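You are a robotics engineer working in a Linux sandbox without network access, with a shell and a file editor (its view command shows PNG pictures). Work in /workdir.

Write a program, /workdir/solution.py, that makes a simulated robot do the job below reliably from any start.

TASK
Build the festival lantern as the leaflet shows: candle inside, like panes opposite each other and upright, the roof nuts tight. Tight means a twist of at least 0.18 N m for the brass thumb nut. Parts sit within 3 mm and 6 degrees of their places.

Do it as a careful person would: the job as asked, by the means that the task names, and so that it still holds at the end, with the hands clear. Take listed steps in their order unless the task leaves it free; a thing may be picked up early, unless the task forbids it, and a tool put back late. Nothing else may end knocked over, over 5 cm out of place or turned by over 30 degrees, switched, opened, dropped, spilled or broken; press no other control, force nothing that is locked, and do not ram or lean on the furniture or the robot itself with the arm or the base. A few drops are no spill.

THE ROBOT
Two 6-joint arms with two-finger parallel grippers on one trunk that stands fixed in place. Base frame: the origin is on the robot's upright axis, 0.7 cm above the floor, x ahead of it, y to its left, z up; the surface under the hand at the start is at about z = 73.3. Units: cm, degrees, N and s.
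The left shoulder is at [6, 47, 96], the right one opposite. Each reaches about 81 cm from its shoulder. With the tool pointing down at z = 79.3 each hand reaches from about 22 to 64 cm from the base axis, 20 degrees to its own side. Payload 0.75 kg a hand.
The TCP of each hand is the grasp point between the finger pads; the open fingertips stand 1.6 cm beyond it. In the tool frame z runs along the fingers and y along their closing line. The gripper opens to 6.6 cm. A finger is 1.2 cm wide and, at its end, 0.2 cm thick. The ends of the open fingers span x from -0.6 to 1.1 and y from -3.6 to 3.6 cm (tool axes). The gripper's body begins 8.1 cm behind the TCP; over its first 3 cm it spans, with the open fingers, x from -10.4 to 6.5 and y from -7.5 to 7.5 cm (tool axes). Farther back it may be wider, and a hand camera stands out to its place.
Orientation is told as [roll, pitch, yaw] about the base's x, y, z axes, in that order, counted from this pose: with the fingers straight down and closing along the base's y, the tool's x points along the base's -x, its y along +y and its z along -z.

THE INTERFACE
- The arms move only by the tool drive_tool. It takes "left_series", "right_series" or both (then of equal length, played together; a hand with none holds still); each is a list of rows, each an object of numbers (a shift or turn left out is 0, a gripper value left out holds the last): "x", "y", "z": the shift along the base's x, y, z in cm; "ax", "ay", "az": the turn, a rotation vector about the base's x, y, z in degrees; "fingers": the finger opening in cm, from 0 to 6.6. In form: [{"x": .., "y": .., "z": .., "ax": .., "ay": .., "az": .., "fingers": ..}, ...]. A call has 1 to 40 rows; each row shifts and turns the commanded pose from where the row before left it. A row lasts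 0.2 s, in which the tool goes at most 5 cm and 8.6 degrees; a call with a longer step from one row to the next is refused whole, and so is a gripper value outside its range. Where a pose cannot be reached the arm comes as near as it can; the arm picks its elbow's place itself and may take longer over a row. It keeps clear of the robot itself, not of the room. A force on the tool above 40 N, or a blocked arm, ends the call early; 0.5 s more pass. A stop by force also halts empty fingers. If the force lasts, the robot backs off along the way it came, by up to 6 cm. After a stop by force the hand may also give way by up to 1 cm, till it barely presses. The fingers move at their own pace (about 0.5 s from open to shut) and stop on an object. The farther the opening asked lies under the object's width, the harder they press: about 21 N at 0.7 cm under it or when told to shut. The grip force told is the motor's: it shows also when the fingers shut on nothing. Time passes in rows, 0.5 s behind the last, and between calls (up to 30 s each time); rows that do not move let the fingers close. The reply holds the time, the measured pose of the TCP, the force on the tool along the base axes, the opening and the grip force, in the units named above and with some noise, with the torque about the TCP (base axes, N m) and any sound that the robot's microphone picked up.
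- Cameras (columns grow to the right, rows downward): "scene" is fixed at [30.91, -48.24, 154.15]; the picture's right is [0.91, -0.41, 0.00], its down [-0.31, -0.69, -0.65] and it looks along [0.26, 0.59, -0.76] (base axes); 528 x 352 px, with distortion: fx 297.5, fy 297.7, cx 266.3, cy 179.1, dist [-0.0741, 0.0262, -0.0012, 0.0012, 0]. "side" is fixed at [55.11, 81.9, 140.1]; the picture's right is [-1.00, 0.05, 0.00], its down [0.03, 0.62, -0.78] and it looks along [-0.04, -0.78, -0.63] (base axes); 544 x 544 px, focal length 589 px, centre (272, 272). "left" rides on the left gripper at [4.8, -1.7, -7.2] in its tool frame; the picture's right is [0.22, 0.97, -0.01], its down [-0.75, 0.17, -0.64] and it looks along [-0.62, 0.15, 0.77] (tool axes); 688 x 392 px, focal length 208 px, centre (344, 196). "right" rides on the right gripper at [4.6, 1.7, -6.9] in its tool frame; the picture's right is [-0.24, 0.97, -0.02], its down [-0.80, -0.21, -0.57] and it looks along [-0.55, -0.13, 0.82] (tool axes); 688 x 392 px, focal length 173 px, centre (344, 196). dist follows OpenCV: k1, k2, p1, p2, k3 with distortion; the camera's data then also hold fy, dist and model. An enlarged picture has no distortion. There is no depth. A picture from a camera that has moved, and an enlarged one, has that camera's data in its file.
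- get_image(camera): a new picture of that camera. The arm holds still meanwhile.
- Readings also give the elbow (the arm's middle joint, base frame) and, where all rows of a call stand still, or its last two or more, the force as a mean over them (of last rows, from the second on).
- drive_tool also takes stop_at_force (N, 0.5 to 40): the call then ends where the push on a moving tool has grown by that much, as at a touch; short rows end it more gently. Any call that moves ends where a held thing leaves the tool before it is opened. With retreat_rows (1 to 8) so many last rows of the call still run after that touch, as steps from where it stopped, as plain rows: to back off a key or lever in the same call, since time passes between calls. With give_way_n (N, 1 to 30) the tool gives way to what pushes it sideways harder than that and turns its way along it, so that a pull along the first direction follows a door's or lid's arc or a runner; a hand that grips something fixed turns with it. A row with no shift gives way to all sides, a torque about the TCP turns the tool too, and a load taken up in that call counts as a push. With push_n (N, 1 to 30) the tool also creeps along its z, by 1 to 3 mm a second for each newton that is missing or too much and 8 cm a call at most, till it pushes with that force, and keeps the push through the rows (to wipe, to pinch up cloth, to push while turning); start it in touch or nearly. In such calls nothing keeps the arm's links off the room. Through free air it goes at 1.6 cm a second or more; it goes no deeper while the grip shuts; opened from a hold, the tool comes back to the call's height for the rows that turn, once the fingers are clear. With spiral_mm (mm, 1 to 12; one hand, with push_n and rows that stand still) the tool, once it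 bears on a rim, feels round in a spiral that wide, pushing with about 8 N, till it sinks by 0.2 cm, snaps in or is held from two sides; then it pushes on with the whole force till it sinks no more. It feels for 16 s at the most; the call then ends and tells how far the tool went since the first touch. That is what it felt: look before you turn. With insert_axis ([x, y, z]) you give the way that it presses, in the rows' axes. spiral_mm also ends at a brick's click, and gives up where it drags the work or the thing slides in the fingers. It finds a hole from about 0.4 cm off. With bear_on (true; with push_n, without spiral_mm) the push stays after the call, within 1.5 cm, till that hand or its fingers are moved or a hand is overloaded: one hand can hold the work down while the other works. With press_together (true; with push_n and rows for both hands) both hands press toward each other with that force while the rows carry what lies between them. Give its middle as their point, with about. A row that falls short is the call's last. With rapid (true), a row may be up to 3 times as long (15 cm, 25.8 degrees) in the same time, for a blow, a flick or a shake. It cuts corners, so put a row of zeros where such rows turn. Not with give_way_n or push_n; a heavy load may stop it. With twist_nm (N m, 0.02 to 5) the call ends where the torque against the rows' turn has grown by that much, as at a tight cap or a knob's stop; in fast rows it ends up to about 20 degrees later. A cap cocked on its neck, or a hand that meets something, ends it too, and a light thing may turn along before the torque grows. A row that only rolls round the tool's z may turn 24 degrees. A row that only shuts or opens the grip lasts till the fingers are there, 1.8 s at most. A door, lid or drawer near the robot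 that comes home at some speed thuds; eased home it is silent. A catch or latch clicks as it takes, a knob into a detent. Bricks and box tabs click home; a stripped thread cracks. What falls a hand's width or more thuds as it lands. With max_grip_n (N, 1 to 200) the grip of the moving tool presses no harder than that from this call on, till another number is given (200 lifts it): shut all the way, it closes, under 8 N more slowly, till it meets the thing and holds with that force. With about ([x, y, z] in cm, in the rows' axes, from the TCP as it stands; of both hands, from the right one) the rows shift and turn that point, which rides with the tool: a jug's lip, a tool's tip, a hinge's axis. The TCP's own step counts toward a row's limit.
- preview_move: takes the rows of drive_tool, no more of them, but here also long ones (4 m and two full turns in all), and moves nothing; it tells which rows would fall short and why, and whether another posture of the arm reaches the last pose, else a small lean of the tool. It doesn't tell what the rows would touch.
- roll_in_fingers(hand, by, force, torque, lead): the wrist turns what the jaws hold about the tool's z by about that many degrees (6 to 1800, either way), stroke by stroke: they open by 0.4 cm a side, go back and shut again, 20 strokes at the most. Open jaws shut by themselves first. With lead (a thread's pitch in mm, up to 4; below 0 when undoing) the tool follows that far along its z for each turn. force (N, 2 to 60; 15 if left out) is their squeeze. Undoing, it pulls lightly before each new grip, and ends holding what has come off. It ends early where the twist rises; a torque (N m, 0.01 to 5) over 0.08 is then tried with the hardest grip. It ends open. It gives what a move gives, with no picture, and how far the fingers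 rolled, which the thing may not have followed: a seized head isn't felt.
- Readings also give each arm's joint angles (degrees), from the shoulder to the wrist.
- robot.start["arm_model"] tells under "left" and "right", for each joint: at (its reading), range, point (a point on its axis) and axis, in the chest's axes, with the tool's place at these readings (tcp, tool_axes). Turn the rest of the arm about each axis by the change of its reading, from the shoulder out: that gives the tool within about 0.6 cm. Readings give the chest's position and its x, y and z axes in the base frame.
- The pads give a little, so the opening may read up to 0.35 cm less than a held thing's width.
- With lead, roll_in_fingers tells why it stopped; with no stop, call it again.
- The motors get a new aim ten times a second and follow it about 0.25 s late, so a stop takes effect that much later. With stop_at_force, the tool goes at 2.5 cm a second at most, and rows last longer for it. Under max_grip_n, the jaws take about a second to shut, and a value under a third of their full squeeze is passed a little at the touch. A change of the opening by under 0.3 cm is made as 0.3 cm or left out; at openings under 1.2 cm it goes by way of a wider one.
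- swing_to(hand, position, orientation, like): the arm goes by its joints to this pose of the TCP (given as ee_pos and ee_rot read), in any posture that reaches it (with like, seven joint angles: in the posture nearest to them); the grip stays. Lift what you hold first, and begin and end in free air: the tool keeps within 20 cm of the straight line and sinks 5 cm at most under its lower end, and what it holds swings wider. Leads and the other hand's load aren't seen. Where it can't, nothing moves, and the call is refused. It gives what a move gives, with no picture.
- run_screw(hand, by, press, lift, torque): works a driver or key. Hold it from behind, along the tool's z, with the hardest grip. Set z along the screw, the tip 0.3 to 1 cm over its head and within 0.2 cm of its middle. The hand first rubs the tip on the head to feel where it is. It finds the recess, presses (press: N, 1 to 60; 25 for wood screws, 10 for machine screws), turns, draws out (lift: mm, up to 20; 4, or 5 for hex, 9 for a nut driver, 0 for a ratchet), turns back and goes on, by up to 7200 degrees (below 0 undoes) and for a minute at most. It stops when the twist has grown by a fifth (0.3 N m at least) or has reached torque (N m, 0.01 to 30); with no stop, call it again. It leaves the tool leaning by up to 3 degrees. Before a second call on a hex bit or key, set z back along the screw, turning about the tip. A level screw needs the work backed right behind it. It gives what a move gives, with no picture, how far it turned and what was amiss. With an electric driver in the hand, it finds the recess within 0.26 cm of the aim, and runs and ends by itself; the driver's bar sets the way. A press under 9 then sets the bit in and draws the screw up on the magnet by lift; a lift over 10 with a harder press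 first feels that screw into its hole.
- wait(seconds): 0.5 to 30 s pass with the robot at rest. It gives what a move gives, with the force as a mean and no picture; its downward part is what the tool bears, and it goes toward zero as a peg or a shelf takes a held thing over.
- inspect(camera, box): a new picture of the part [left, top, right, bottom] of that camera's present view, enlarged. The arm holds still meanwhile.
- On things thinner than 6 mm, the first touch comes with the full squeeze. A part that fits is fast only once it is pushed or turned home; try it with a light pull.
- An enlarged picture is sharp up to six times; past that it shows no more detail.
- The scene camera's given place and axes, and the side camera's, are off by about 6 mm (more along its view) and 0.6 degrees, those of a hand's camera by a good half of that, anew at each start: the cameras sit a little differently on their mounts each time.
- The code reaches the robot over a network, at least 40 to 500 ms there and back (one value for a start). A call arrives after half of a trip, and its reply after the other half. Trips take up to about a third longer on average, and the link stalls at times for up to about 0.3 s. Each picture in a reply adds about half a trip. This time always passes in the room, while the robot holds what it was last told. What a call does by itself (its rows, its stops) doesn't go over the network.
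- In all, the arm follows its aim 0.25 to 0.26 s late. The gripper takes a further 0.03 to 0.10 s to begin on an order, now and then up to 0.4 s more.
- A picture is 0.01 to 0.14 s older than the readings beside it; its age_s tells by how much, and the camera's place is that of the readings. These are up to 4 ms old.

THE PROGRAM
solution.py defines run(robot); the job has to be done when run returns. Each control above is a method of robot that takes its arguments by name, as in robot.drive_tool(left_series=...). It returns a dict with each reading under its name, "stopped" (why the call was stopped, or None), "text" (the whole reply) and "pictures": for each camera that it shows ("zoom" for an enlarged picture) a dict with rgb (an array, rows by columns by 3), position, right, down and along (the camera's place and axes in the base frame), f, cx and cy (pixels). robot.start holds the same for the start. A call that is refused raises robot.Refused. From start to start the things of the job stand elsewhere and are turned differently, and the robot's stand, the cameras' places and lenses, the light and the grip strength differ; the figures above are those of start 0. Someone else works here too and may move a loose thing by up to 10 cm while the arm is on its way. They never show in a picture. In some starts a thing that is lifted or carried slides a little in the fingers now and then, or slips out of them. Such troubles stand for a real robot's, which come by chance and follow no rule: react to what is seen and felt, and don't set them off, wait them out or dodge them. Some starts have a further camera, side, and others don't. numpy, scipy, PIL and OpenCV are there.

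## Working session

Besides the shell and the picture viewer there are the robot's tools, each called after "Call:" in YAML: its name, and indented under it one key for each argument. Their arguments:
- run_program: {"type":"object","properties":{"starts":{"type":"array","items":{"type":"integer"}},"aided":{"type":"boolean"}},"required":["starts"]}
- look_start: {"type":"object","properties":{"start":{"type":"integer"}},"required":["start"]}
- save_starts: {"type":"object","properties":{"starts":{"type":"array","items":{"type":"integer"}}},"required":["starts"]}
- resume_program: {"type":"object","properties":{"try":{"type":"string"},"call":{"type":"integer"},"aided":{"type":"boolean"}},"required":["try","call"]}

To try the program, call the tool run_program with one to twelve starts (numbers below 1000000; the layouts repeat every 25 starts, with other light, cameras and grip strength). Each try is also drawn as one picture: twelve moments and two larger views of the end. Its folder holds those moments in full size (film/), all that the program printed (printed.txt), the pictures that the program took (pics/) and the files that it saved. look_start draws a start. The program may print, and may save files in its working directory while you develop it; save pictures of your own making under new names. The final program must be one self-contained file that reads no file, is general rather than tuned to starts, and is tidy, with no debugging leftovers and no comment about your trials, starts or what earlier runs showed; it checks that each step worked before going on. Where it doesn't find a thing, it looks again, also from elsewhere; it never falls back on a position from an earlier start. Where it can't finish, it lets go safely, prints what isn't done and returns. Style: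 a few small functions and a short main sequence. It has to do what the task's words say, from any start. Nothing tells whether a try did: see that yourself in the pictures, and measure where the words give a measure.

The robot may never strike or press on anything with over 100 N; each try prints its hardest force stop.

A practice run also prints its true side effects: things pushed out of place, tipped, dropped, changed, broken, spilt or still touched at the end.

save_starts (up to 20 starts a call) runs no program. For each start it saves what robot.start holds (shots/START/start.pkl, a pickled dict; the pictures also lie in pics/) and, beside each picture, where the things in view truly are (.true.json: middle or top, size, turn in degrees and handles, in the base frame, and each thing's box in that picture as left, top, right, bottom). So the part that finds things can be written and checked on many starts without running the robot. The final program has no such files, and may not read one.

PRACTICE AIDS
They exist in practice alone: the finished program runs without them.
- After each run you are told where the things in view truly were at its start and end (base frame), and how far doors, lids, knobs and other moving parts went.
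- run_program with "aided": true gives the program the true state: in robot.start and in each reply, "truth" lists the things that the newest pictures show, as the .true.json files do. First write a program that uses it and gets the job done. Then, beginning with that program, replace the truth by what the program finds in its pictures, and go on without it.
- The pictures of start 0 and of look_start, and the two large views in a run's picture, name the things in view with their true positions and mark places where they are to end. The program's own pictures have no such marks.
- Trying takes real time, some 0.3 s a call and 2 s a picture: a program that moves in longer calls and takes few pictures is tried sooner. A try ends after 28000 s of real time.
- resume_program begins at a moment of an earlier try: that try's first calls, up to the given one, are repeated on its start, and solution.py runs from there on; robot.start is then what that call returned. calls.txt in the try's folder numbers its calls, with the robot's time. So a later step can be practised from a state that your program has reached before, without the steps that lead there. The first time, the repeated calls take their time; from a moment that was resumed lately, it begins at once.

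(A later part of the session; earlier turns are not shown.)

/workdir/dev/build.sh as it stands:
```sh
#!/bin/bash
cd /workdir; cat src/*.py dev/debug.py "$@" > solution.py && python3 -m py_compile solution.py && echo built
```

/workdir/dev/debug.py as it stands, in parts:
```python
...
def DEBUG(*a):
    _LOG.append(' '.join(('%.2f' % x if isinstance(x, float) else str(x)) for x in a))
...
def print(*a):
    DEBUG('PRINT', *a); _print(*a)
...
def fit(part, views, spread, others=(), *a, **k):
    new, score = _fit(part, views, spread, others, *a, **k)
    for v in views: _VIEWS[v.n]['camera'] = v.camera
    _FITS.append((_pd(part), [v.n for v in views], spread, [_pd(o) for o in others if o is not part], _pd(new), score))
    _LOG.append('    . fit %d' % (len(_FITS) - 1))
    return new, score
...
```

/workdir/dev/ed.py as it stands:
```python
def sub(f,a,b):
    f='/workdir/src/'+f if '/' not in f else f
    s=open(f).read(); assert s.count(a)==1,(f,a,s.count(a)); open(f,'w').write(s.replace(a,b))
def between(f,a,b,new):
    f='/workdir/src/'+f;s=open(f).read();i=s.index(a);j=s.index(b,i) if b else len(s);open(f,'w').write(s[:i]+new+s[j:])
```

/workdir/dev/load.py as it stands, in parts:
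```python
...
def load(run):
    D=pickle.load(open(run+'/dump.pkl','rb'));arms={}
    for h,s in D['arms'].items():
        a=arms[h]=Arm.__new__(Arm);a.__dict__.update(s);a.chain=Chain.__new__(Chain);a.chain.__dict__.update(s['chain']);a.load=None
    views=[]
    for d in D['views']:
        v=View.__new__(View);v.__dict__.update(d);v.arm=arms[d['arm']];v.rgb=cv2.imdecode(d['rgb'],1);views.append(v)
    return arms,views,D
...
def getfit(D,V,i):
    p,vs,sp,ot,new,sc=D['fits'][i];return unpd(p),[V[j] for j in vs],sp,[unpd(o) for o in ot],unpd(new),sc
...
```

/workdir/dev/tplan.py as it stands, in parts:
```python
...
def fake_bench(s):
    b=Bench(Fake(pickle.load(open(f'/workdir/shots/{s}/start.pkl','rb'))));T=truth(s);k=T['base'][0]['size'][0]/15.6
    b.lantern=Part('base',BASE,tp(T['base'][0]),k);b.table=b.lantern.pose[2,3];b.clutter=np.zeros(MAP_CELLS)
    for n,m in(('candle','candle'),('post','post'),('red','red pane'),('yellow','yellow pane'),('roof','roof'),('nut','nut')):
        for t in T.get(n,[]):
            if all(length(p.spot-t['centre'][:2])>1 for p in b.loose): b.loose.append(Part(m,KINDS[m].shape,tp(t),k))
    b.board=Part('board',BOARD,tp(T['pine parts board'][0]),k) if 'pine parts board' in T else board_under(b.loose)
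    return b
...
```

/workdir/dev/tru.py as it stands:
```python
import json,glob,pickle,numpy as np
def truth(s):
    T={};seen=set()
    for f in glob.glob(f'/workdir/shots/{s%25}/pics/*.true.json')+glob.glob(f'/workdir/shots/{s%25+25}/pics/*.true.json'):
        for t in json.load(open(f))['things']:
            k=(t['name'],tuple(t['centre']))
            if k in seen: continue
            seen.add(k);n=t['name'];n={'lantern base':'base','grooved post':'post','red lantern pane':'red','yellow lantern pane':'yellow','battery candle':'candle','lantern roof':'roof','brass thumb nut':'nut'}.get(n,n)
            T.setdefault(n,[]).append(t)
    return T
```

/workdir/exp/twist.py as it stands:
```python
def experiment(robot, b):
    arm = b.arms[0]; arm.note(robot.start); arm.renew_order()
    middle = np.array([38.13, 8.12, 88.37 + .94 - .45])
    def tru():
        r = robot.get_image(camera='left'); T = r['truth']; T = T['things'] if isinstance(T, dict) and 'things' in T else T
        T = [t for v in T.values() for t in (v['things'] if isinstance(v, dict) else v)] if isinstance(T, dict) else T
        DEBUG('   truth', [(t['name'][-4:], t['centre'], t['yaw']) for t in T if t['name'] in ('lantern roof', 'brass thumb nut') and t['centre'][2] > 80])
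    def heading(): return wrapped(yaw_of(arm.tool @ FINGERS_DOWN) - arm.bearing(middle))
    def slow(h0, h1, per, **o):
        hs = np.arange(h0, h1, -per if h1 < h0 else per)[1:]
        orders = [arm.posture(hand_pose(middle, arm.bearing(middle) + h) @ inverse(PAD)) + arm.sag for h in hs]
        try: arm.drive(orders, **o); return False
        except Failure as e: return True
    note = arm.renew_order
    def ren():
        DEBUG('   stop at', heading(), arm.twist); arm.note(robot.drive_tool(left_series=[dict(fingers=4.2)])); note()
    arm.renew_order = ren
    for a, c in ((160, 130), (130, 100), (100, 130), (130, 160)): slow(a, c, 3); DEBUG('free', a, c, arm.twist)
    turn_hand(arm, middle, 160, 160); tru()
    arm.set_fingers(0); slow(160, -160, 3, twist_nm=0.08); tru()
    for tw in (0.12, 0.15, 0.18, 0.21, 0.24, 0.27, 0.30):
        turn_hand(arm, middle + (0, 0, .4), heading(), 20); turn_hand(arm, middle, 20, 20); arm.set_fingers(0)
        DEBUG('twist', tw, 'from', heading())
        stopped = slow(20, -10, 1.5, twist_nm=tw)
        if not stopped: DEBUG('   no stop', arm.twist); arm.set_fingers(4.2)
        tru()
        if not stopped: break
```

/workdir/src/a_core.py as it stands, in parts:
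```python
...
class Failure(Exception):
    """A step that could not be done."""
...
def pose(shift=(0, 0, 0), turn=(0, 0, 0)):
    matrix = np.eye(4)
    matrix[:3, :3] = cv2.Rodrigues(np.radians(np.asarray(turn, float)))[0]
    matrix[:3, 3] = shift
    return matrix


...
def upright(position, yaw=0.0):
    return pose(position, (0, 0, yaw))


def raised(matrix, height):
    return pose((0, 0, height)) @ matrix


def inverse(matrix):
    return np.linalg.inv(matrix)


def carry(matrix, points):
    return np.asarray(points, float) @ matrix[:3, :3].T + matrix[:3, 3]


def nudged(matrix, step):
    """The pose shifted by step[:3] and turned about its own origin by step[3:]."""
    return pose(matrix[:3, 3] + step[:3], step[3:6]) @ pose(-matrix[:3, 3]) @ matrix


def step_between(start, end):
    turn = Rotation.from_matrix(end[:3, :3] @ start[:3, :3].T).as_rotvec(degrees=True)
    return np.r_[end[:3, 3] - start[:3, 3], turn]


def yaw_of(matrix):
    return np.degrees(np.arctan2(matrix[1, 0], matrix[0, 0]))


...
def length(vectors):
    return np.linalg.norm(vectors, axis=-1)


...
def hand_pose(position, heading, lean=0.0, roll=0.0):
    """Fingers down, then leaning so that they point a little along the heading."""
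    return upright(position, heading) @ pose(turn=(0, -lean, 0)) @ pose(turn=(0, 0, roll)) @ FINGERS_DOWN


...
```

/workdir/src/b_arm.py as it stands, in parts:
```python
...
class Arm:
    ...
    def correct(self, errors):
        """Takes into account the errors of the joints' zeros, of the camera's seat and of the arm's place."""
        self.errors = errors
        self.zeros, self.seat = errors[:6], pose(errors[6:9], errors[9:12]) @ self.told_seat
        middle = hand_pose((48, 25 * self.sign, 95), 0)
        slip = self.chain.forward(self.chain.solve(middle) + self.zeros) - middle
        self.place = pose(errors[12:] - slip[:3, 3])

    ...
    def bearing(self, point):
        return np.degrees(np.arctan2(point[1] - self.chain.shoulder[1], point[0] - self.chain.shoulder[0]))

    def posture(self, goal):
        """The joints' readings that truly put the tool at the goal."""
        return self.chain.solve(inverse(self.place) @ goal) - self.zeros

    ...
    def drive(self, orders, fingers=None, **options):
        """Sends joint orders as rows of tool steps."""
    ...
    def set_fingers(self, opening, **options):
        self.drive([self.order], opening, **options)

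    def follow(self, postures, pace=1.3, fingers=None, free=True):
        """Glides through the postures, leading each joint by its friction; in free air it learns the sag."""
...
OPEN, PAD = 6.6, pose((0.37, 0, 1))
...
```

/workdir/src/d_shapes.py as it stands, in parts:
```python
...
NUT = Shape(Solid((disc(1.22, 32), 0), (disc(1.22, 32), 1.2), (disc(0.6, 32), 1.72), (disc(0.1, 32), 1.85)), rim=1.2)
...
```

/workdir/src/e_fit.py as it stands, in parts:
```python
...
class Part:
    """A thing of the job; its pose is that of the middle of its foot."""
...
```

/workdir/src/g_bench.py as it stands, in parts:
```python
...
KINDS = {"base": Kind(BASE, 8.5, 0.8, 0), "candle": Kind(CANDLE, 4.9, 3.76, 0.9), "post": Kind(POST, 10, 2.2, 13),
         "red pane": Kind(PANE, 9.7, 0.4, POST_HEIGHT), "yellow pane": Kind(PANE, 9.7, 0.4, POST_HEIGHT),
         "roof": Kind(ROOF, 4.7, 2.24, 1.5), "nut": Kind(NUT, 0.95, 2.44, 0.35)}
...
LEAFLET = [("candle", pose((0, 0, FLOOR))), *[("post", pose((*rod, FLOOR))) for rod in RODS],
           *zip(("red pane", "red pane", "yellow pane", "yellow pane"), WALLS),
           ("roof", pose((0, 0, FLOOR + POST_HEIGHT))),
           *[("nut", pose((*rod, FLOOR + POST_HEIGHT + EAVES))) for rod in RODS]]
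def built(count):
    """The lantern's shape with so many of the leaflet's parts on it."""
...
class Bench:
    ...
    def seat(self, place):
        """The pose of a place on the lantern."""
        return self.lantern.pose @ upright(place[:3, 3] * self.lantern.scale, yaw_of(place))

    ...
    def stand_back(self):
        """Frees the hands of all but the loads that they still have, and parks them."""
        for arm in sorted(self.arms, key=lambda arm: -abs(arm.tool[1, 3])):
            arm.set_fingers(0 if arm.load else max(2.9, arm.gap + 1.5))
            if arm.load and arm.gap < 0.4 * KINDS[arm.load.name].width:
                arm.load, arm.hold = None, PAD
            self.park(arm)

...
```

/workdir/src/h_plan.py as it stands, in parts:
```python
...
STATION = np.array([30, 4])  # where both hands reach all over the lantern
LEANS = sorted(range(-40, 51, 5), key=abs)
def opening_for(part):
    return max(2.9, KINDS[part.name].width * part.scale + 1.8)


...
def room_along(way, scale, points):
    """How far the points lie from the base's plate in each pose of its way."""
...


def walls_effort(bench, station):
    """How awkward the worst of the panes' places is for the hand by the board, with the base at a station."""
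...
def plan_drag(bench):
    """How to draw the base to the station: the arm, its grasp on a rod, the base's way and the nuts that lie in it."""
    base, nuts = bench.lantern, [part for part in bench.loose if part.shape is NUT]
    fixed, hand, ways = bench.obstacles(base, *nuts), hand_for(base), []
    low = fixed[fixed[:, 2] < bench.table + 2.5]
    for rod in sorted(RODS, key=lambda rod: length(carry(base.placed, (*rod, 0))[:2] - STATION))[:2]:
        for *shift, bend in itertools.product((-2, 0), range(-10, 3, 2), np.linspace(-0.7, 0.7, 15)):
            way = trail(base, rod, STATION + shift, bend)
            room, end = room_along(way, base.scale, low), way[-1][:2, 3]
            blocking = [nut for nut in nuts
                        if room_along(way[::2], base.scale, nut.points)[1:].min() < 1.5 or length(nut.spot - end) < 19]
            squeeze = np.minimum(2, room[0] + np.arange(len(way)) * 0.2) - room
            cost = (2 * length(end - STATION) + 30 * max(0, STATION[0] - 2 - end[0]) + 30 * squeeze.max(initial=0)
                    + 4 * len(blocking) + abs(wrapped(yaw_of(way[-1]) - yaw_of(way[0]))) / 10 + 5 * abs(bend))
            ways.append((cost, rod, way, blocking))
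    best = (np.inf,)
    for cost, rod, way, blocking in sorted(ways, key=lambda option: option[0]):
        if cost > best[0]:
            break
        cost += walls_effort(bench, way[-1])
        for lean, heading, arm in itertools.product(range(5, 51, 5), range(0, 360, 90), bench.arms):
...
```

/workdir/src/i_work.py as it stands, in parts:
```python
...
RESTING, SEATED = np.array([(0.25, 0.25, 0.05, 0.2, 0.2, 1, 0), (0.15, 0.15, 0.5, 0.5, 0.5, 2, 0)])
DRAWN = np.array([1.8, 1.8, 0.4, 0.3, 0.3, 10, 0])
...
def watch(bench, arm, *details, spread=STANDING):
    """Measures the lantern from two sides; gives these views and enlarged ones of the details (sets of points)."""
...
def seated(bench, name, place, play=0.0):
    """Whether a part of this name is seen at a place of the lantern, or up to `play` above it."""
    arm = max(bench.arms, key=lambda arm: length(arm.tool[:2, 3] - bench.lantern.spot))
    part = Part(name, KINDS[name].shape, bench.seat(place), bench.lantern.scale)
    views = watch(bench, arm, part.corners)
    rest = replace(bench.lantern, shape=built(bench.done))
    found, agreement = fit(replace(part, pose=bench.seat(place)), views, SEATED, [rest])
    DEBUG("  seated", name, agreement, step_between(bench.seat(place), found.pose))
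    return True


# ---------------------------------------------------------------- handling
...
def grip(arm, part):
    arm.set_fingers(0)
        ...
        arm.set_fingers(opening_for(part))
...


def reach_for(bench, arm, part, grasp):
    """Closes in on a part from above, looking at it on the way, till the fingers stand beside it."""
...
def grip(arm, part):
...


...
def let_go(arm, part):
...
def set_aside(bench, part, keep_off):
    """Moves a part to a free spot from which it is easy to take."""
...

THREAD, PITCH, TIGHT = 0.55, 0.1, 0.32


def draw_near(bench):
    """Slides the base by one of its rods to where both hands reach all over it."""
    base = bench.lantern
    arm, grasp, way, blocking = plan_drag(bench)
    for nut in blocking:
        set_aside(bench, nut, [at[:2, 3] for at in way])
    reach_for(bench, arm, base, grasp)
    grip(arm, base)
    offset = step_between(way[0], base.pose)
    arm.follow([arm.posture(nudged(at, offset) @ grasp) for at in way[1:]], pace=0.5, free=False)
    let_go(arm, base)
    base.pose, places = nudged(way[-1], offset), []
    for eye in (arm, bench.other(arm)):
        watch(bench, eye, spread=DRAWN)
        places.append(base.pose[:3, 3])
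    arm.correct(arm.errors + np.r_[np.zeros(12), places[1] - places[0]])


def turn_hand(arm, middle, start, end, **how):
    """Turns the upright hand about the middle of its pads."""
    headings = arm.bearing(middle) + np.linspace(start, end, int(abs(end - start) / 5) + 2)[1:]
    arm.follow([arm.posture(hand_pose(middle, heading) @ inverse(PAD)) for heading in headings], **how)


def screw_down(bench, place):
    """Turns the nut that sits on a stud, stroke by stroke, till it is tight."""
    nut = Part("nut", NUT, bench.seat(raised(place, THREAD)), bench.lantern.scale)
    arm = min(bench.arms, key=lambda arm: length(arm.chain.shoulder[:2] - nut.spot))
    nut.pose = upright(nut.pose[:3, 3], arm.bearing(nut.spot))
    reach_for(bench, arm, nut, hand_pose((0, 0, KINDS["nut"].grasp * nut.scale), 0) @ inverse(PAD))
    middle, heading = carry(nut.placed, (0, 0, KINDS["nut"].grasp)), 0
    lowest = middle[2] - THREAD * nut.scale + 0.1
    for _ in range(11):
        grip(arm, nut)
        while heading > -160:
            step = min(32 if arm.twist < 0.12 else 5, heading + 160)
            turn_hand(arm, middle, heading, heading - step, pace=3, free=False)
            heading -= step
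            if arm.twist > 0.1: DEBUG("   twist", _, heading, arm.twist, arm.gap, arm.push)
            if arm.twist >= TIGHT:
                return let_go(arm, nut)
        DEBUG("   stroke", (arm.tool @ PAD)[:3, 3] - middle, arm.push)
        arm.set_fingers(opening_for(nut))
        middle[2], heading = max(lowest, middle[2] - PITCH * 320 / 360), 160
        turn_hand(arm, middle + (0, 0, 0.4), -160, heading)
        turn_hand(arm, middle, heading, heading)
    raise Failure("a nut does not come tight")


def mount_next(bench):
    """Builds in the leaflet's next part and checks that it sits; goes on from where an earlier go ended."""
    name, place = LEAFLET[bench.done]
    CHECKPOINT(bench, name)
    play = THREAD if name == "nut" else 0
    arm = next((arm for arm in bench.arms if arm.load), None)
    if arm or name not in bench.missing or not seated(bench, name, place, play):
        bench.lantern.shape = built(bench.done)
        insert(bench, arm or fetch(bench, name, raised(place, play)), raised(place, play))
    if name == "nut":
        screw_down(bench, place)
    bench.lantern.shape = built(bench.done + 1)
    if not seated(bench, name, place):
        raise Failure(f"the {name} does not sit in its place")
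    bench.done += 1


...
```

```bash
cd /workdir; grep -v '^    \.' runs/040_start0/debug.txt | cut -c1-330 | head -60
```

```text
free 160 130 0.02
free 130 100 -0.02
free 100 130 -0.01
free 130 160 0.04
   truth [('roof', [31.0, 6.1, 89.8], -27.0), (' nut', [38.3, 8.4, 88.4], -171.0)]
    ! t1691.6 l n40 [38.3   8.04 89.76] lag[-0.4  -0.56  0.78 -0.28 -0.61 79.04] gap 2.34 21N F[-1.7, 2.9, 0.3] T-0.07 STOPPED stopped in row 15 (left hand): the torque grew by the amount asked; the commanded pose is now the measured one ['stopped in row 15 (left hand): the torque grew by the amount asked; the commanded pose is 
   stop at -0.63 -0.07
   truth [('roof', [31.0, 6.1, 89.8], -27.0), (' nut', [38.3, 8.4, 88.4], 27.0)]
twist 0.12 from 20.07
    ! t1704.0 l n19 [38.35  8.02 89.69] lag[-0.17  0.03 -0.4  -0.03  0.14  7.51] gap 2.34 21N F[-2.4, 1.7, -0.7] T-0.14 STOPPED stopped in row 16 (left hand): the torque grew by the amount asked; the commanded pose is now the measured one ['stopped in row 16 (left hand): the torque grew by the amount asked; the commanded pose is
   stop at -0.83 -0.14
   truth [('roof', [31.0, 6.1, 89.8], -27.0), (' nut', [38.3, 8.4, 88.4], 23.0)]
twist 0.15 from 20.07
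    ! t1713.5 l n19 [38.57  7.98 89.81] lag[-0.31 -0.   -0.09 -0.09  0.2  26.99] gap 2.37 20N F[-1.1, 2.7, 1.1] T-0.11 STOPPED stopped in row 3 (left hand): the torque grew by the amount asked; the commanded pose is now the measured one ['stopped in row 3 (left hand): the torque grew by the amount asked; the commanded pose is no
   stop at 18.77 -0.11
   truth [('roof', [31.0, 6.1, 89.8], -27.0), (' nut', [38.3, 8.4, 88.4], 21.0)]
twist 0.18 from 20.17
    ! t1722.4 l n19 [38.58  7.93 89.97] lag[-0.34 -0.05  0.29  0.04 -0.21 26.41] gap 2.37 21N F[-1.9, 2.1, 1.4] T-0.10 STOPPED stopped in row 4 (left hand): the torque grew by the amount asked; the commanded pose is now the measured one ['stopped in row 4 (left hand): the torque grew by the amount asked; the commanded pose is no
   stop at 18.26 -0.10
   truth [('roof', [31.0, 6.0, 89.8], -27.0), (' nut', [38.3, 8.4, 88.4], 21.0)]
twist 0.21 from 20.17
   no stop 0.21
   truth [('roof', [31.0, 6.0, 89.8], -27.0), (' nut', [38.4, 8.3, 88.4], 20.0)]
real 104
```

```bash
cd /workdir && python3 - <<'E'
s=open('exp/twist.py').read()
s=s[:s.index('    for a, c in ((160')]+'''    turn_hand(arm, middle, 160, 160)
    arm.set_fingers(0, max_grip_n=60); DEBUG('force', arm.reply['left_finger_force']); arm.set_fingers(0, max_grip_n=200); slow(160, 14, 3); tru()
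    def steps(h0, n, d):
        for k in range(n):
            h = h0 - d * (k + 1)
            arm.drive([arm.posture(hand_pose(middle, arm.bearing(middle) + h) @ inverse(PAD)) + arm.sag])
            DEBUG('h', h, 'is', heading(), 'T', arm.reply['left_wrist_torque'], 'F', arm.reply['left_ft_force'], (arm.tool @ PAD)[:3, 3] - middle, arm.gap)
            if k % 3 == 2: tru()
    steps(14, 21, 2.)
    arm.set_fingers(4.2); tru()
    turn_hand(arm, middle + (0, 0, .4), heading(), 20); turn_hand(arm, middle, 20, 20)
    r = robot.roll_in_fingers(hand='left', by=40, force=60, torque=0.3); DEBUG([l for l in r['text'].split('\\n') if not l.startswith(('right', 'chest'))]); tru()
'''
open('exp/twist.py','w').write(s)
E
EXP=exp/twist.py python3 dev/resume.py 039_start0 1
```

```text
built
try 039_start0 call 626
```

Call:
resume_program:
  try: "039_start0"
  call: 775
  aided: true

```text
start 0: the program ran to its end; ended at 1717 s after 41 calls; force stops 0; side effects: none; picture: runs/041_start0/film.png
truly, at the start (base frame, cm): lantern base middle [59.2, 9.7, 80.8], turned -99.0 degrees; grooved post middle [47.3, 45.4, 80.0], turned 91.0 degrees; grooved post middle [54.0, 45.9, 80.0], turned -35.0 degrees; grooved post middle [59.1, 42.8, 80.0], turned -69.0 degrees; grooved post middle [64.3, 43.8, 80.0], turned -117.0 degrees; red lantern pane middle [49.1, 30.9, 79.9], turned -83.0 degrees; yellow lantern pane middle [60.9, 32.2, 79.9], turned -83.0 degrees; red lantern pane middle [55.0, 31.6, 79.9], turned -83.0 degrees; yellow lantern pane middle [66.8, 32.9, 79.9], turned -83.0 degrees; battery candle middle [56.8, -27.2, 76.9], turned 111.0 degrees; lantern roof middle [62.1, -13.7, 76.3], turned -94.0 degrees; brass thumb nut middle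 [46.4, -4.9, 74.2], turned 81.0 degrees; brass thumb nut middle [47.5, -10.3, 74.2], turned 72.0 degrees; brass thumb nut middle [41.1, -15.6, 74.2], turned 49.0 degrees; brass thumb nut middle [47.2, -27.4, 74.2], turned 61.0 degrees; pine parts board middle [57.7, 36.4, 74.8], turned -83.0 degrees
truly, at the end (base frame, cm): lantern base middle [31.0, 6.0, 80.8], turned -118.0 degrees; grooved post middle [38.4, 8.3, 81.2], turned 62.0 degrees; grooved post middle [33.3, -1.3, 81.2], turned -27.0 degrees; grooved post middle [28.7, 13.4, 81.2], turned -118.0 degrees; grooved post middle [23.7, 3.7, 81.2], turned -118.0 degrees; yellow lantern pane middle [28.4, 1.2, 81.1], turned -28.0 degrees; red lantern pane middle [35.8, 3.5, 81.1], turned -118.0 degrees; yellow lantern pane middle [33.5, 10.9, 81.1], turned 153.0 degrees; lantern roof middle [31.1, 6.1, 89.8], turned -28.0 degrees; brass thumb nut middle [38.4, 8.3, 88.4], turned 15.0 degrees; brass thumb nut middle [47.5, -10.3, 74.2], turned 72.0 degrees; brass thumb nut middle [41.1, -15.6, 74.2], turned 49.0 degrees; brass thumb nut middle [47.2, -27.4, 74.2], turned 61.0 degrees; yellow walnut dish middle [46.6, -50.2, 75.0], turned 167.0 degrees; white melon seed dish middle [47.8, -43.1, 75.0], turned 10.0 degrees; orange kumquat dish middle [45.5, -60.1, 75.0], turned -2.0 degrees
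```

```bash
cd /workdir; grep -v '^    \.' runs/041_start0/debug.txt | cut -c1-700 | head -60
```

```text
force 20.70
   truth [('roof', [31.0, 6.1, 89.8], -27.0), (' nut', [38.3, 8.5, 88.4], 44.0)]
h 12.00 is 12.57 T [0.26, 0.06, 0.02] F [-0.5, -0.2, -0.3] [-0.02  0.24 -0.28] 2.34
h 10.00 is 10.46 T [0.05, -0.22, 0.04] F [-3.6, 4.4, -1.5] [-0.02  0.24 -0.28] 2.34
h 8.00 is 8.46 T [0.23, -0.01, 0.08] F [-1.8, 0.8, 0.2] [-0.01  0.24 -0.28] 2.34
   truth [('roof', [31.0, 6.1, 89.8], -27.0), (' nut', [38.3, 8.5, 88.4], 36.0)]
h 6.00 is 6.66 T [0.05, -0.26, 0.06] F [-3.1, 3.8, -0.2] [-0.01  0.24 -0.28] 2.34
h 4.00 is 4.86 T [0.15, 0.15, 0.07] F [-2.0, 3.2, -3.6] [-0.02  0.23 -0.31] 2.34
h 2.00 is 2.86 T [-0.16, -0.07, 0.1] F [-2.9, 2.7, -2.4] [ 0.01  0.21 -0.31] 2.34
   truth [('roof', [31.0, 6.1, 89.8], -27.0), (' nut', [38.3, 8.4, 88.4], 30.0)]
h 0.00 is 1.06 T [0.07, 0.14, 0.16] F [-2.2, 2.2, -6.0] [ 0.    0.2  -0.31] 2.34
h -2.00 is -0.84 T [0.11, 0.2, 0.18] F [0.1, 0.4, 5.3] [ 0.04  0.14 -0.32] 2.34
h -4.00 is -2.54 T [-0.07, -0.03, 0.15] F [-1.8, 3.0, -2.2] [ 0.03  0.16 -0.31] 2.34
   truth [('roof', [31.1, 6.1, 89.8], -27.0), (' nut', [38.4, 8.4, 88.4], 25.0)]
h -6.00 is -4.64 T [-0.06, -0.12, 0.17] F [-2.3, 2.6, -3.2] [ 0.03  0.15 -0.31] 2.34
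h -8.00 is -6.34 T [0.2, -0.14, 0.23] F [-0.6, 0.2, -2.3] [ 0.03  0.16 -0.31] 2.34
h -10.00 is -8.14 T [-0.07, -0.16, 0.25] F [-2.9, 2.6, -2.6] [ 0.03  0.16 -0.31] 2.34
   truth [('roof', [31.1, 6.1, 89.8], -27.0), (' nut', [38.4, 8.4, 88.4], 19.0)]
h -12.00 is -9.84 T [-0.13, -0.08, 0.32] F [-1.6, 1.9, -4.9] [ 0.03  0.16 -0.32] 2.34
h -14.00 is -11.53 T [0.07, 0.1, 0.32] F [-1.7, -0.4, -1.7] [ 0.05  0.14 -0.32] 2.34
h -16.00 is -13.84 T [-0.06, -0.06, 0.31] F [-2.0, 3.3, -1.9] [ 0.06  0.15 -0.32] 2.34
   truth [('roof', [31.1, 6.1, 89.8], -27.0), (' nut', [38.4, 8.4, 88.4], 15.0)]
h -18.00 is -16.04 T [-0.08, -0.06, 0.27] F [-3.6, 2.8, -4.3] [ 0.04  0.18 -0.31] 2.37
h -20.00 is -18.44 T [-0.04, -0.1, 0.18] F [-1.4, 1.5, -2.5] [ 0.07  0.14 -0.31] 2.39
h -22.00 is -20.34 T [-0.09, -0.05, 0.2] F [-3.1, 2.6, -0.8] [ 0.06  0.16 -0.31] 2.39
   truth [('roof', [31.1, 6.1, 89.8], -27.0), (' nut', [38.4, 8.4, 88.4], 15.0)]
h -24.00 is -22.73 T [0.06, 0.07, 0.17] F [1.1, -1.8, 4.2] [ 0.1   0.12 -0.31] 2.39
h -26.00 is -24.94 T [0.14, -0.06, 0.15] F [2.3, -3.4, -0.3] [ 0.11  0.08 -0.31] 2.39
h -28.00 is -26.74 T [-0.04, -0.01, 0.13] F [0.7, -0.4, -1.0] [ 0.11  0.07 -0.31] 2.39
   truth [('roof', [31.1, 6.1, 89.8], -27.0), (' nut', [38.4, 8.4, 88.4], 15.0)]
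   truth [('roof', [31.1, 6.1, 89.8], -27.0), (' nut', [38.4, 8.4, 88.4], 15.0)]
['time: 1716.2', 'left_ee_pos: [38.41, 7.8, 89.35]', 'left_ee_rot: [0.5, -0.8, -79.2]', 'left_ft_force: [4.7, -5.6, 0.2]', 'left_mean force: [3.84, -5.33, -0.45]', 'left_wrist_torque: [0.07, 0.08, -0.03]', 'left_finger_gap: 3.69', 'left_finger_force: 0.0', 'left_joint angles: [50.5, 33.9, 0.0, 72.1, -0.1, 73.1, -28.8]', 'left_elbow: [19.81, 30.3, 117.6]', 'fingers rolled: 40.0', 'strokes: 1']
   truth [('roof', [31.1, 6.1, 89.8], -28.0), (' nut', [38.4, 8.3, 88.4], 15.0)]
real 108
```

```bash
cd /workdir && python3 - <<'E'
exec(open('/workdir/dev/ed.py').read())
between('i_work.py','def screw_down','def mount_next','''def stroke(arm, middle, heading):
    """Turns the gripped nut clockwise till it is tight, the fingers slip or the wrist is at its end; gives the twist."""
    most = 0
    while heading > -155 and most < TIGHT and (most < FIRM or arm.twist > most - 0.06):
        step = 13 if arm.twist < 0.1 else 2.5
        turn_hand(arm, middle, heading, heading - step, pace=4, free=False)
        heading, most = heading - step, max(most, arm.twist)
        if arm.twist > 0.1: DEBUG("   twist", heading, arm.twist, arm.gap, arm.push, (arm.tool @ PAD)[:3, 3] - middle)
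    DEBUG("   stroke", (arm.tool @ PAD)[:3, 3] - middle, arm.push, most)
    return most


def screw_down(bench, place):
    """Turns the nut that sits on a stud, stroke by stroke, till it is tight."""
    nut = Part("nut", NUT, bench.seat(raised(place, THREAD)), bench.lantern.scale)
    arm = min(bench.arms, key=lambda arm: length(arm.chain.shoulder[:2] - nut.spot))
    nut.pose = upright(nut.pose[:3, 3], arm.bearing(nut.spot))
    reach_for(bench, arm, nut, hand_pose((0, 0, 0.9), 0) @ inverse(PAD))
    middle, heading = carry(nut.pose, (0, 0, 0.9)), 0
    for _ in range(11):
        grip(arm, nut)
        if stroke(arm, middle, heading) >= FIRM:
            return let_go(arm, nut)
        arm.set_fingers(opening_for(nut))
        middle[2], heading = max(bench.seat(place)[2, 3] + 0.9, middle[2] - PITCH), 160
        turn_hand(arm, middle + (0, 0, 0.4), -160, heading)
        turn_hand(arm, middle, heading, heading)
    raise Failure("a nut does not come tight")


''')
sub('i_work.py','THREAD, PITCH, TIGHT = 0.55, 0.1, 0.32','''THREAD, PITCH = 0.55, 0.1
FIRM, TIGHT = 0.24, 0.28  # twists in N m as the wrist reads them, which is with about 0.03 of its own friction''')
E
cat > /tmp/t.py <<'E'
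exec(open('/workdir/dev/load.py').read())
for r in ('038_start3','038_start24','039_start0'):
    A,V,D=load('runs/'+r);n=9 if r>'039' else 0;out=[]
    for i,f in enumerate(D['fits']):
        if np.allclose(f[2],SEATED):
            n+=1;p,vs,sp,ot,new,sc=getfit(D,V,i);L=ot[0];L.shape=built(n);name,place=LEAFLET[n]
            at=L.pose@upright(place[:3,3]*L.scale,yaw_of(place))
            q,a=fit(Part(name,KINDS[name].shape,at,L.scale),vs[::2],SEATED,[L]);d=step_between(at,q.pose)
            out.append('%s %.2f(%.2f,%.2f)'%(name[:3],a,length(d[:2]),d[2]))
    print(r,*out)
E
OMP_NUM_THREADS=1 python3 /tmp/t.py
```

```text
038_start3 pos 0.22(0.19,-0.03) pos 0.17(0.06,-0.09) pos 0.20(0.08,-0.17) pos 0.22(0.11,0.16) red 0.10(0.03,0.21) red 0.02(0.01,-0.00) yel 0.08(0.00,0.05) yel 0.10(0.02,0.32) roo 0.13(0.06,-0.56)
038_start24 pos 0.14(0.11,-0.04) pos 0.15(0.14,0.07) pos 0.14(0.11,-0.17) pos 0.25(0.08,0.06) red 0.03(0.00,0.07) red 0.29(0.05,-0.04) yel 0.10(0.07,-0.26) yel 0.05(0.02,-0.31) roo 0.22(0.07,0.70)
039_start0 nut 0.09(0.01,0.32)
```

```bash
cd /workdir && python3 - <<'E'
exec(open('/workdir/dev/ed.py').read())
sub('i_work.py','''found.pose))
    return True
''','''found.pose))
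    x, y, z = (found.pose - bench.seat(place))[:3, 3]
    return agreement > (0.25 if name == "nut" else 0.33) and np.hypot(x, y) < 0.3 and -0.4 < z < 0.3 + play
''')
E
cat > /tmp/t.py <<'E'
__name__='x'
exec(open('/workdir/dev/tplan.py').read())
b=fake_bench(11);low=b.board.points
for x in (27,29):
  for y in range(-14,5,2):
    print(x,y,end=': ')
    for yaw in range(-150,-60,10):
        at=upright((x,y,b.table),yaw);print('%4d/%4.1f'%(walls_effort(b,at),room_along([at],b.lantern.scale,low)[0]),end=' ')
    print()
import glob
for f in sorted(glob.glob('runs/03[678]*/debug.txt')):
    L=open(f).read().split('\n');d=[i for i,l in enumerate(L) if l.startswith('drag')]
    if d:
        m=[l for l in L[d[0]:] if 'measure base' in l][2:3];print(f[5:16],L[d[0]],m)
E
OMP_NUM_THREADS=1 python3 /tmp/t.py
```

```text
27 -14:  200/ 9.3  200/10.0  200/10.2  200/ 9.8  200/ 8.9  200/ 7.5  200/ 5.5  200/ 6.3  200/ 8.0 
27 -12:  200/ 8.3  200/ 8.8  200/ 8.7  200/ 8.1  200/ 7.0  200/ 5.5  200/ 4.1  200/ 5.9  200/ 7.4 
27 -10:  200/ 7.3  200/ 7.5  200/ 7.2  200/ 6.4  200/ 5.1  200/ 3.5  200/ 3.9  200/ 5.6  200/ 6.7 
27 -8:  200/ 6.3  200/ 6.2  200/ 5.6   50/ 4.6   45/ 3.3  200/ 2.4  200/ 3.7  200/ 5.2  200/ 6.0 
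27 -6:  200/ 5.3  200/ 4.9  200/ 4.1   40/ 2.9   35/ 1.4   50/ 2.3  200/ 3.6  200/ 4.9  200/ 5.3 
27 -4:  200/ 4.3  200/ 3.6   45/ 2.6   30/ 1.2   25/ 1.4   35/ 2.2  200/ 3.4  200/ 4.5  200/ 4.6 
27 -2:  200/ 3.3  200/ 2.3   35/ 1.0   20/ 0.7   20/ 1.2   25/ 1.9   40/ 3.3  200/ 4.2  200/ 3.9 
27 0:  200/ 2.3   40/ 1.0   20/ 0.5   15/ 0.7   10/ 1.0   15/ 1.8   25/ 3.1   45/ 3.8  200/ 3.2 
27 2:  200/ 1.3   20/ 0.6   10/ 0.4    5/ 0.6    0/ 1.0    5/ 1.7   10/ 2.9   20/ 3.5  200/ 2.6 
27 4:    0/ 0.9    0/ 0.3    0/ 0.4    0/ 0.3    0/ 0.9    0/ 1.6    0/ 2.8    0/ 3.1    0/ 1.9 
29 -14:  200/ 7.6  200/ 8.5  200/ 8.9  200/ 8.8  200/ 8.2  200/ 7.1  200/ 5.5  200/ 4.3  200/ 6.2 
29 -12:  200/ 6.6  200/ 7.2  200/ 7.4  200/ 7.1  200/ 6.3  200/ 5.1  200/ 3.5  200/ 4.0  200/ 5.5 
29 -10:  200/ 5.6  200/ 5.9  200/ 5.9  200/ 5.4  200/ 4.5  200/ 3.2  200/ 2.1  200/ 3.6  200/ 4.8 
29 -8:  200/ 4.6  200/ 4.7  200/ 4.3  200/ 3.6   45/ 2.6  200/ 1.2  200/ 1.9  200/ 3.3  200/ 4.1 
29 -6:  200/ 3.6  200/ 3.4  200/ 2.8   45/ 1.9   35/ 0.7   50/ 0.6  200/ 1.7  200/ 2.9  200/ 3.4 
29 -4:  200/ 2.6  200/ 2.1  200/ 1.3   35/ 0.2   30/-0.1   40/ 0.4  200/ 1.6  200/ 2.6  200/ 2.7 
29 -2:  200/ 1.6  200/ 0.8   40/-0.3   30/-0.6   20/-0.2   30/ 0.4   40/ 1.4  200/ 2.2  200/ 2.1 
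29 0:  200/ 0.6  200/-0.5   30/-0.8   20/-0.7   15/-0.5   20/ 0.3   25/ 1.3   50/ 1.9  200/ 1.4 
29 2:  200/-0.4   35/-0.9   20/-1.1   10/-1.0    5/-0.5   10/ 0.1   15/ 1.1   25/ 1.5  200/ 0.7 
29 4:   50/-0.8   15/-1.0    5/-1.0    0/-0.9    0/-0.6    0/-0.1    5/ 0.9   10/ 1.2   20/-0.0 
036_start0/ drag 11.85 left lean 15.00 [59.21  9.53] 81.21 [30.14  5.58] 61.41 0 2.06 0 ['  measure base 0.63 [ 1.12 -0.53 -0.05 -0.17 -0.1   3.75] [31.16  6.23 73.12]']
036_start14 drag 41.86 left lean 5.00 [58.09  9.9 ] 16.19 [28.03  6.46] 42.73 1 1.14 0 ['  measure base 0.54 [ 1.17 -0.52 -0.11 -0.06 -0.29  2.75] [29.18  6.92 74.4 ]']
036_start3/ drag 12.11 left lean 5.00 [62.45 12.48] 38.86 [28.03  4.44] 42.25 1 1.05 0 ['  measure base 0.62 [ 1.   -0.24  0.08  0.22 -0.28  1.6 ] [28.89  4.94 74.78]']
037_start0/ drag 11.81 left lean 15.00 [59.27  9.53] 80.83 [30.14  5.58] 61.40 0 2.08 0 ['  measure base 0.61 [ 0.36 -0.6  -0.24 -0.36  0.12  0.53] [30.85  5.47 72.74]']
037_start11 drag 90.87 right lean 5.00 [ 58.29 -16.07] 4.70 [29.41  2.55] -18.41 0 -0.50 5 []
038_start0/ drag 11.85 left lean 15.00 [59.17  9.51] 81.14 [30.14  5.58] 61.38 0 2.21 0 ['  measure base 0.67 [ 0.68 -0.49 -0.16 -0.19 -0.14  1.32] [30.95  5.87 73.09]']
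038_start17 drag 13.89 left lean 5.00 [54.63 -0.36] 79.61 [29.44  5.42] 96.64 1 4.59 0 ['  measure base 0.59 [ 0.11 -0.21  0.08 -0.04  0.27  1.04] [29.53  5.63 73.07]']
038_start24 drag 12.04 left lean 20.00 [57.67 -2.37] 23.30 [30.    3.99] 31.95 1 2.98 0 ['  measure base 0.69 [ 0.6  -0.31  0.11  0.07  0.04  2.28] [30.66  4.   73.32]']
038_start3/ drag 9.23 left lean 5.00 [62.45 12.48] 38.91 [29.99  4.03] 59.91 1 1.04 0 ['  measure base 0.65 [ 1.1  -1.05  0.07  0.14 -0.37  2.74] [31.48  4.45 74.81]']
```

```bash
cd /workdir && python3 - <<'E'
exec(open('/workdir/dev/ed.py').read())
sub('h_plan.py','itertools.product((-2, 0), range(-10, 3, 2), np.linspace(-0.7, 0.7, 15))','itertools.product(range(-6, 1), range(-10, 3, 2), np.linspace(-0.7, 0.7, 15))')
sub('h_plan.py','np.minimum(2, room[0]','np.minimum(2.5, room[0]')
sub('h_plan.py','STATION[0] - 2 - end[0]','STATION[0] - 3.5 - end[0]')
sub('h_plan.py','+ 30 * max(0, STATION','+ 60 * max(0, STATION')
between('i_work.py','def draw_near','def turn_hand','''def drag(bench):
    """Slides the base by one of its rods, after clearing its way of nuts."""
    base = bench.lantern
    arm, grasp, way, blocking = plan_drag(bench)
    for nut in blocking:
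        set_aside(bench, nut, [at[:2, 3] for at in way])
    reach_for(bench, arm, base, grasp)
    grip(arm, base)
    offset = step_between(way[0], base.pose)
    arm.follow([arm.posture(nudged(at, offset) @ grasp) for at in way[1:]], pace=0.5, free=False)
    let_go(arm, base)
    base.pose = nudged(way[-1], offset)


def within_reach(bench):
    return length(bench.lantern.spot - STATION) < 13 and walls_effort(bench, bench.lantern.pose) <= max(LEANS)


def draw_near(bench):
    """Brings the base to where both hands reach all over it, and makes the two arms agree on its place."""
    if not within_reach(bench):
        drag(bench)
    bench.stand_back()
    places = []
    for arm in bench.arms:
        watch(bench, arm, spread=DRAWN)
        places.append(bench.lantern.pose[:3, 3])
    for arm, place in zip(bench.arms, places):
        arm.correct(arm.errors + np.r_[np.zeros(12), np.mean(places, 0) - place])
    bench.lantern.pose[:3, 3] = np.mean(places, 0)
    if not within_reach(bench):
        raise Failure("the base has not come within reach")


''')
E
(OMP_NUM_THREADS=1 python3 dev/tplan.py $(seq 0 12) > /tmp/a & OMP_NUM_THREADS=1 python3 dev/tplan.py $(seq 13 24) > /tmp/b; wait); cat /tmp/a /tmp/b | sed 's/ \[aside.*\]\]//; s/ caR.* \([0-9]*s\)$/ \1/' ; grep -h '^11 \|^15 \|FAIL' /tmp/a /tmp/b
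```

```text
0 drag 12 l lean15 ->[30.  4.] turn -25 nuts1 room 2.6 walls0 6s
1 drag 11 l lean15 ->[29.9  4.2] turn -43 nuts0 room 1.8 walls0 6s
2 drag 10 l lean5 ->[30.1  4.1] turn -2 nuts1 room 2.0 walls0 6s
3 drag 8 l lean5 ->[30.   4.2] turn 15 nuts1 room 1.2 walls0 6s
4 drag 14 l lean25 ->[29.9  4.3] turn -0 nuts0 room 2.3 walls0 6s
5 drag 20 l lean10 ->[27.6  5. ] turn 32 nuts1 room 2.7 walls0 6s
6 drag 13 l lean5 ->[30.2  5.6] turn -21 nuts1 room 2.6 walls0 6s
7 drag 23 l lean5 ->[27.   5.9] turn 55 nuts0 room 1.9 walls0 6s
8 drag 16 l lean10 ->[30.   6.3] turn -30 nuts1 room 2.5 walls0 6s
9 drag 15 l lean5 ->[29.   5.6] turn 41 nuts1 room 1.6 walls0 6s
10 drag 13 l lean15 ->[30.  4.] turn -25 nuts1 room 3.3 walls0 6s
11 drag 58 r lean5 ->[26.5  0.5] turn -25 nuts0 room 1.4 walls5 6s
12 drag 12 l lean5 ->[30.3  4.7] turn 27 nuts1 room 3.1 walls0 6s
13 drag 59 l lean5 ->[30.   3.8] turn 41 nuts2 room 0.9 walls0 7s
14 drag 56 l lean5 ->[27.   6.5] turn 26 nuts1 room 1.2 walls0 6s
15 drag 24 r lean5 ->[27.1  2.4] turn -79 nuts1 room 2.8 walls0 7s
16 drag 7 l lean5 ->[30.  4.] turn 40 nuts0 room 5.6 walls0 6s
17 drag 13 l lean5 ->[30.   5.2] turn 22 nuts1 room 4.4 walls0 6s
18 drag 4 l lean5 ->[30.   4.2] turn 10 nuts0 room 2.7 walls0 7s
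19 drag 15 l lean5 ->[30.  4.] turn 53 nuts2 room 3.2 walls0 6s
20 drag 11 r lean15 ->[29.2  4.9] turn -10 nuts0 room 3.2 walls0 6s
21 drag 42 l lean5 ->[29.3  5.1] turn -2 nuts1 room 1.0 walls0 8s
22 drag 8 l lean5 ->[29.1  3.8] turn 38 nuts0 room 3.2 walls0 6s
23 drag 16 l lean5 ->[28.1  3.7] turn 57 nuts1 room 2.8 walls0 6s
24 drag 12 l lean20 ->[30.  4.] turn 9 nuts1 room 2.9 walls0 6s
11 drag 58 r lean5 ->[26.5  0.5] turn -25 nuts0 room 1.4 walls5 caR:0/22 poL:0/1 poL:20/26 poL:0/1 poL:0/2 reL:5/8 reL:10/20 yeL:0/2 yeL:35/57 roR:5/10 nuR:0/0 nuR:0/0 nuR:5/9 nuR:15/28 6s
15 drag 24 r lean5 ->[27.1  2.4] turn -79 nuts1 room 2.8 walls0 [aside nuR:0/16 [ 27. -33.]] caR:0/8 poL:0/1 poL:0/1 poL:10/12 poL:0/1 reL:0/3 reL:0/2 yeL:0/3 yeL:15/21 roR:0/0 nuR:5/15 nuR:0/11 nuR:0/11 nuR:5/21 7s
```

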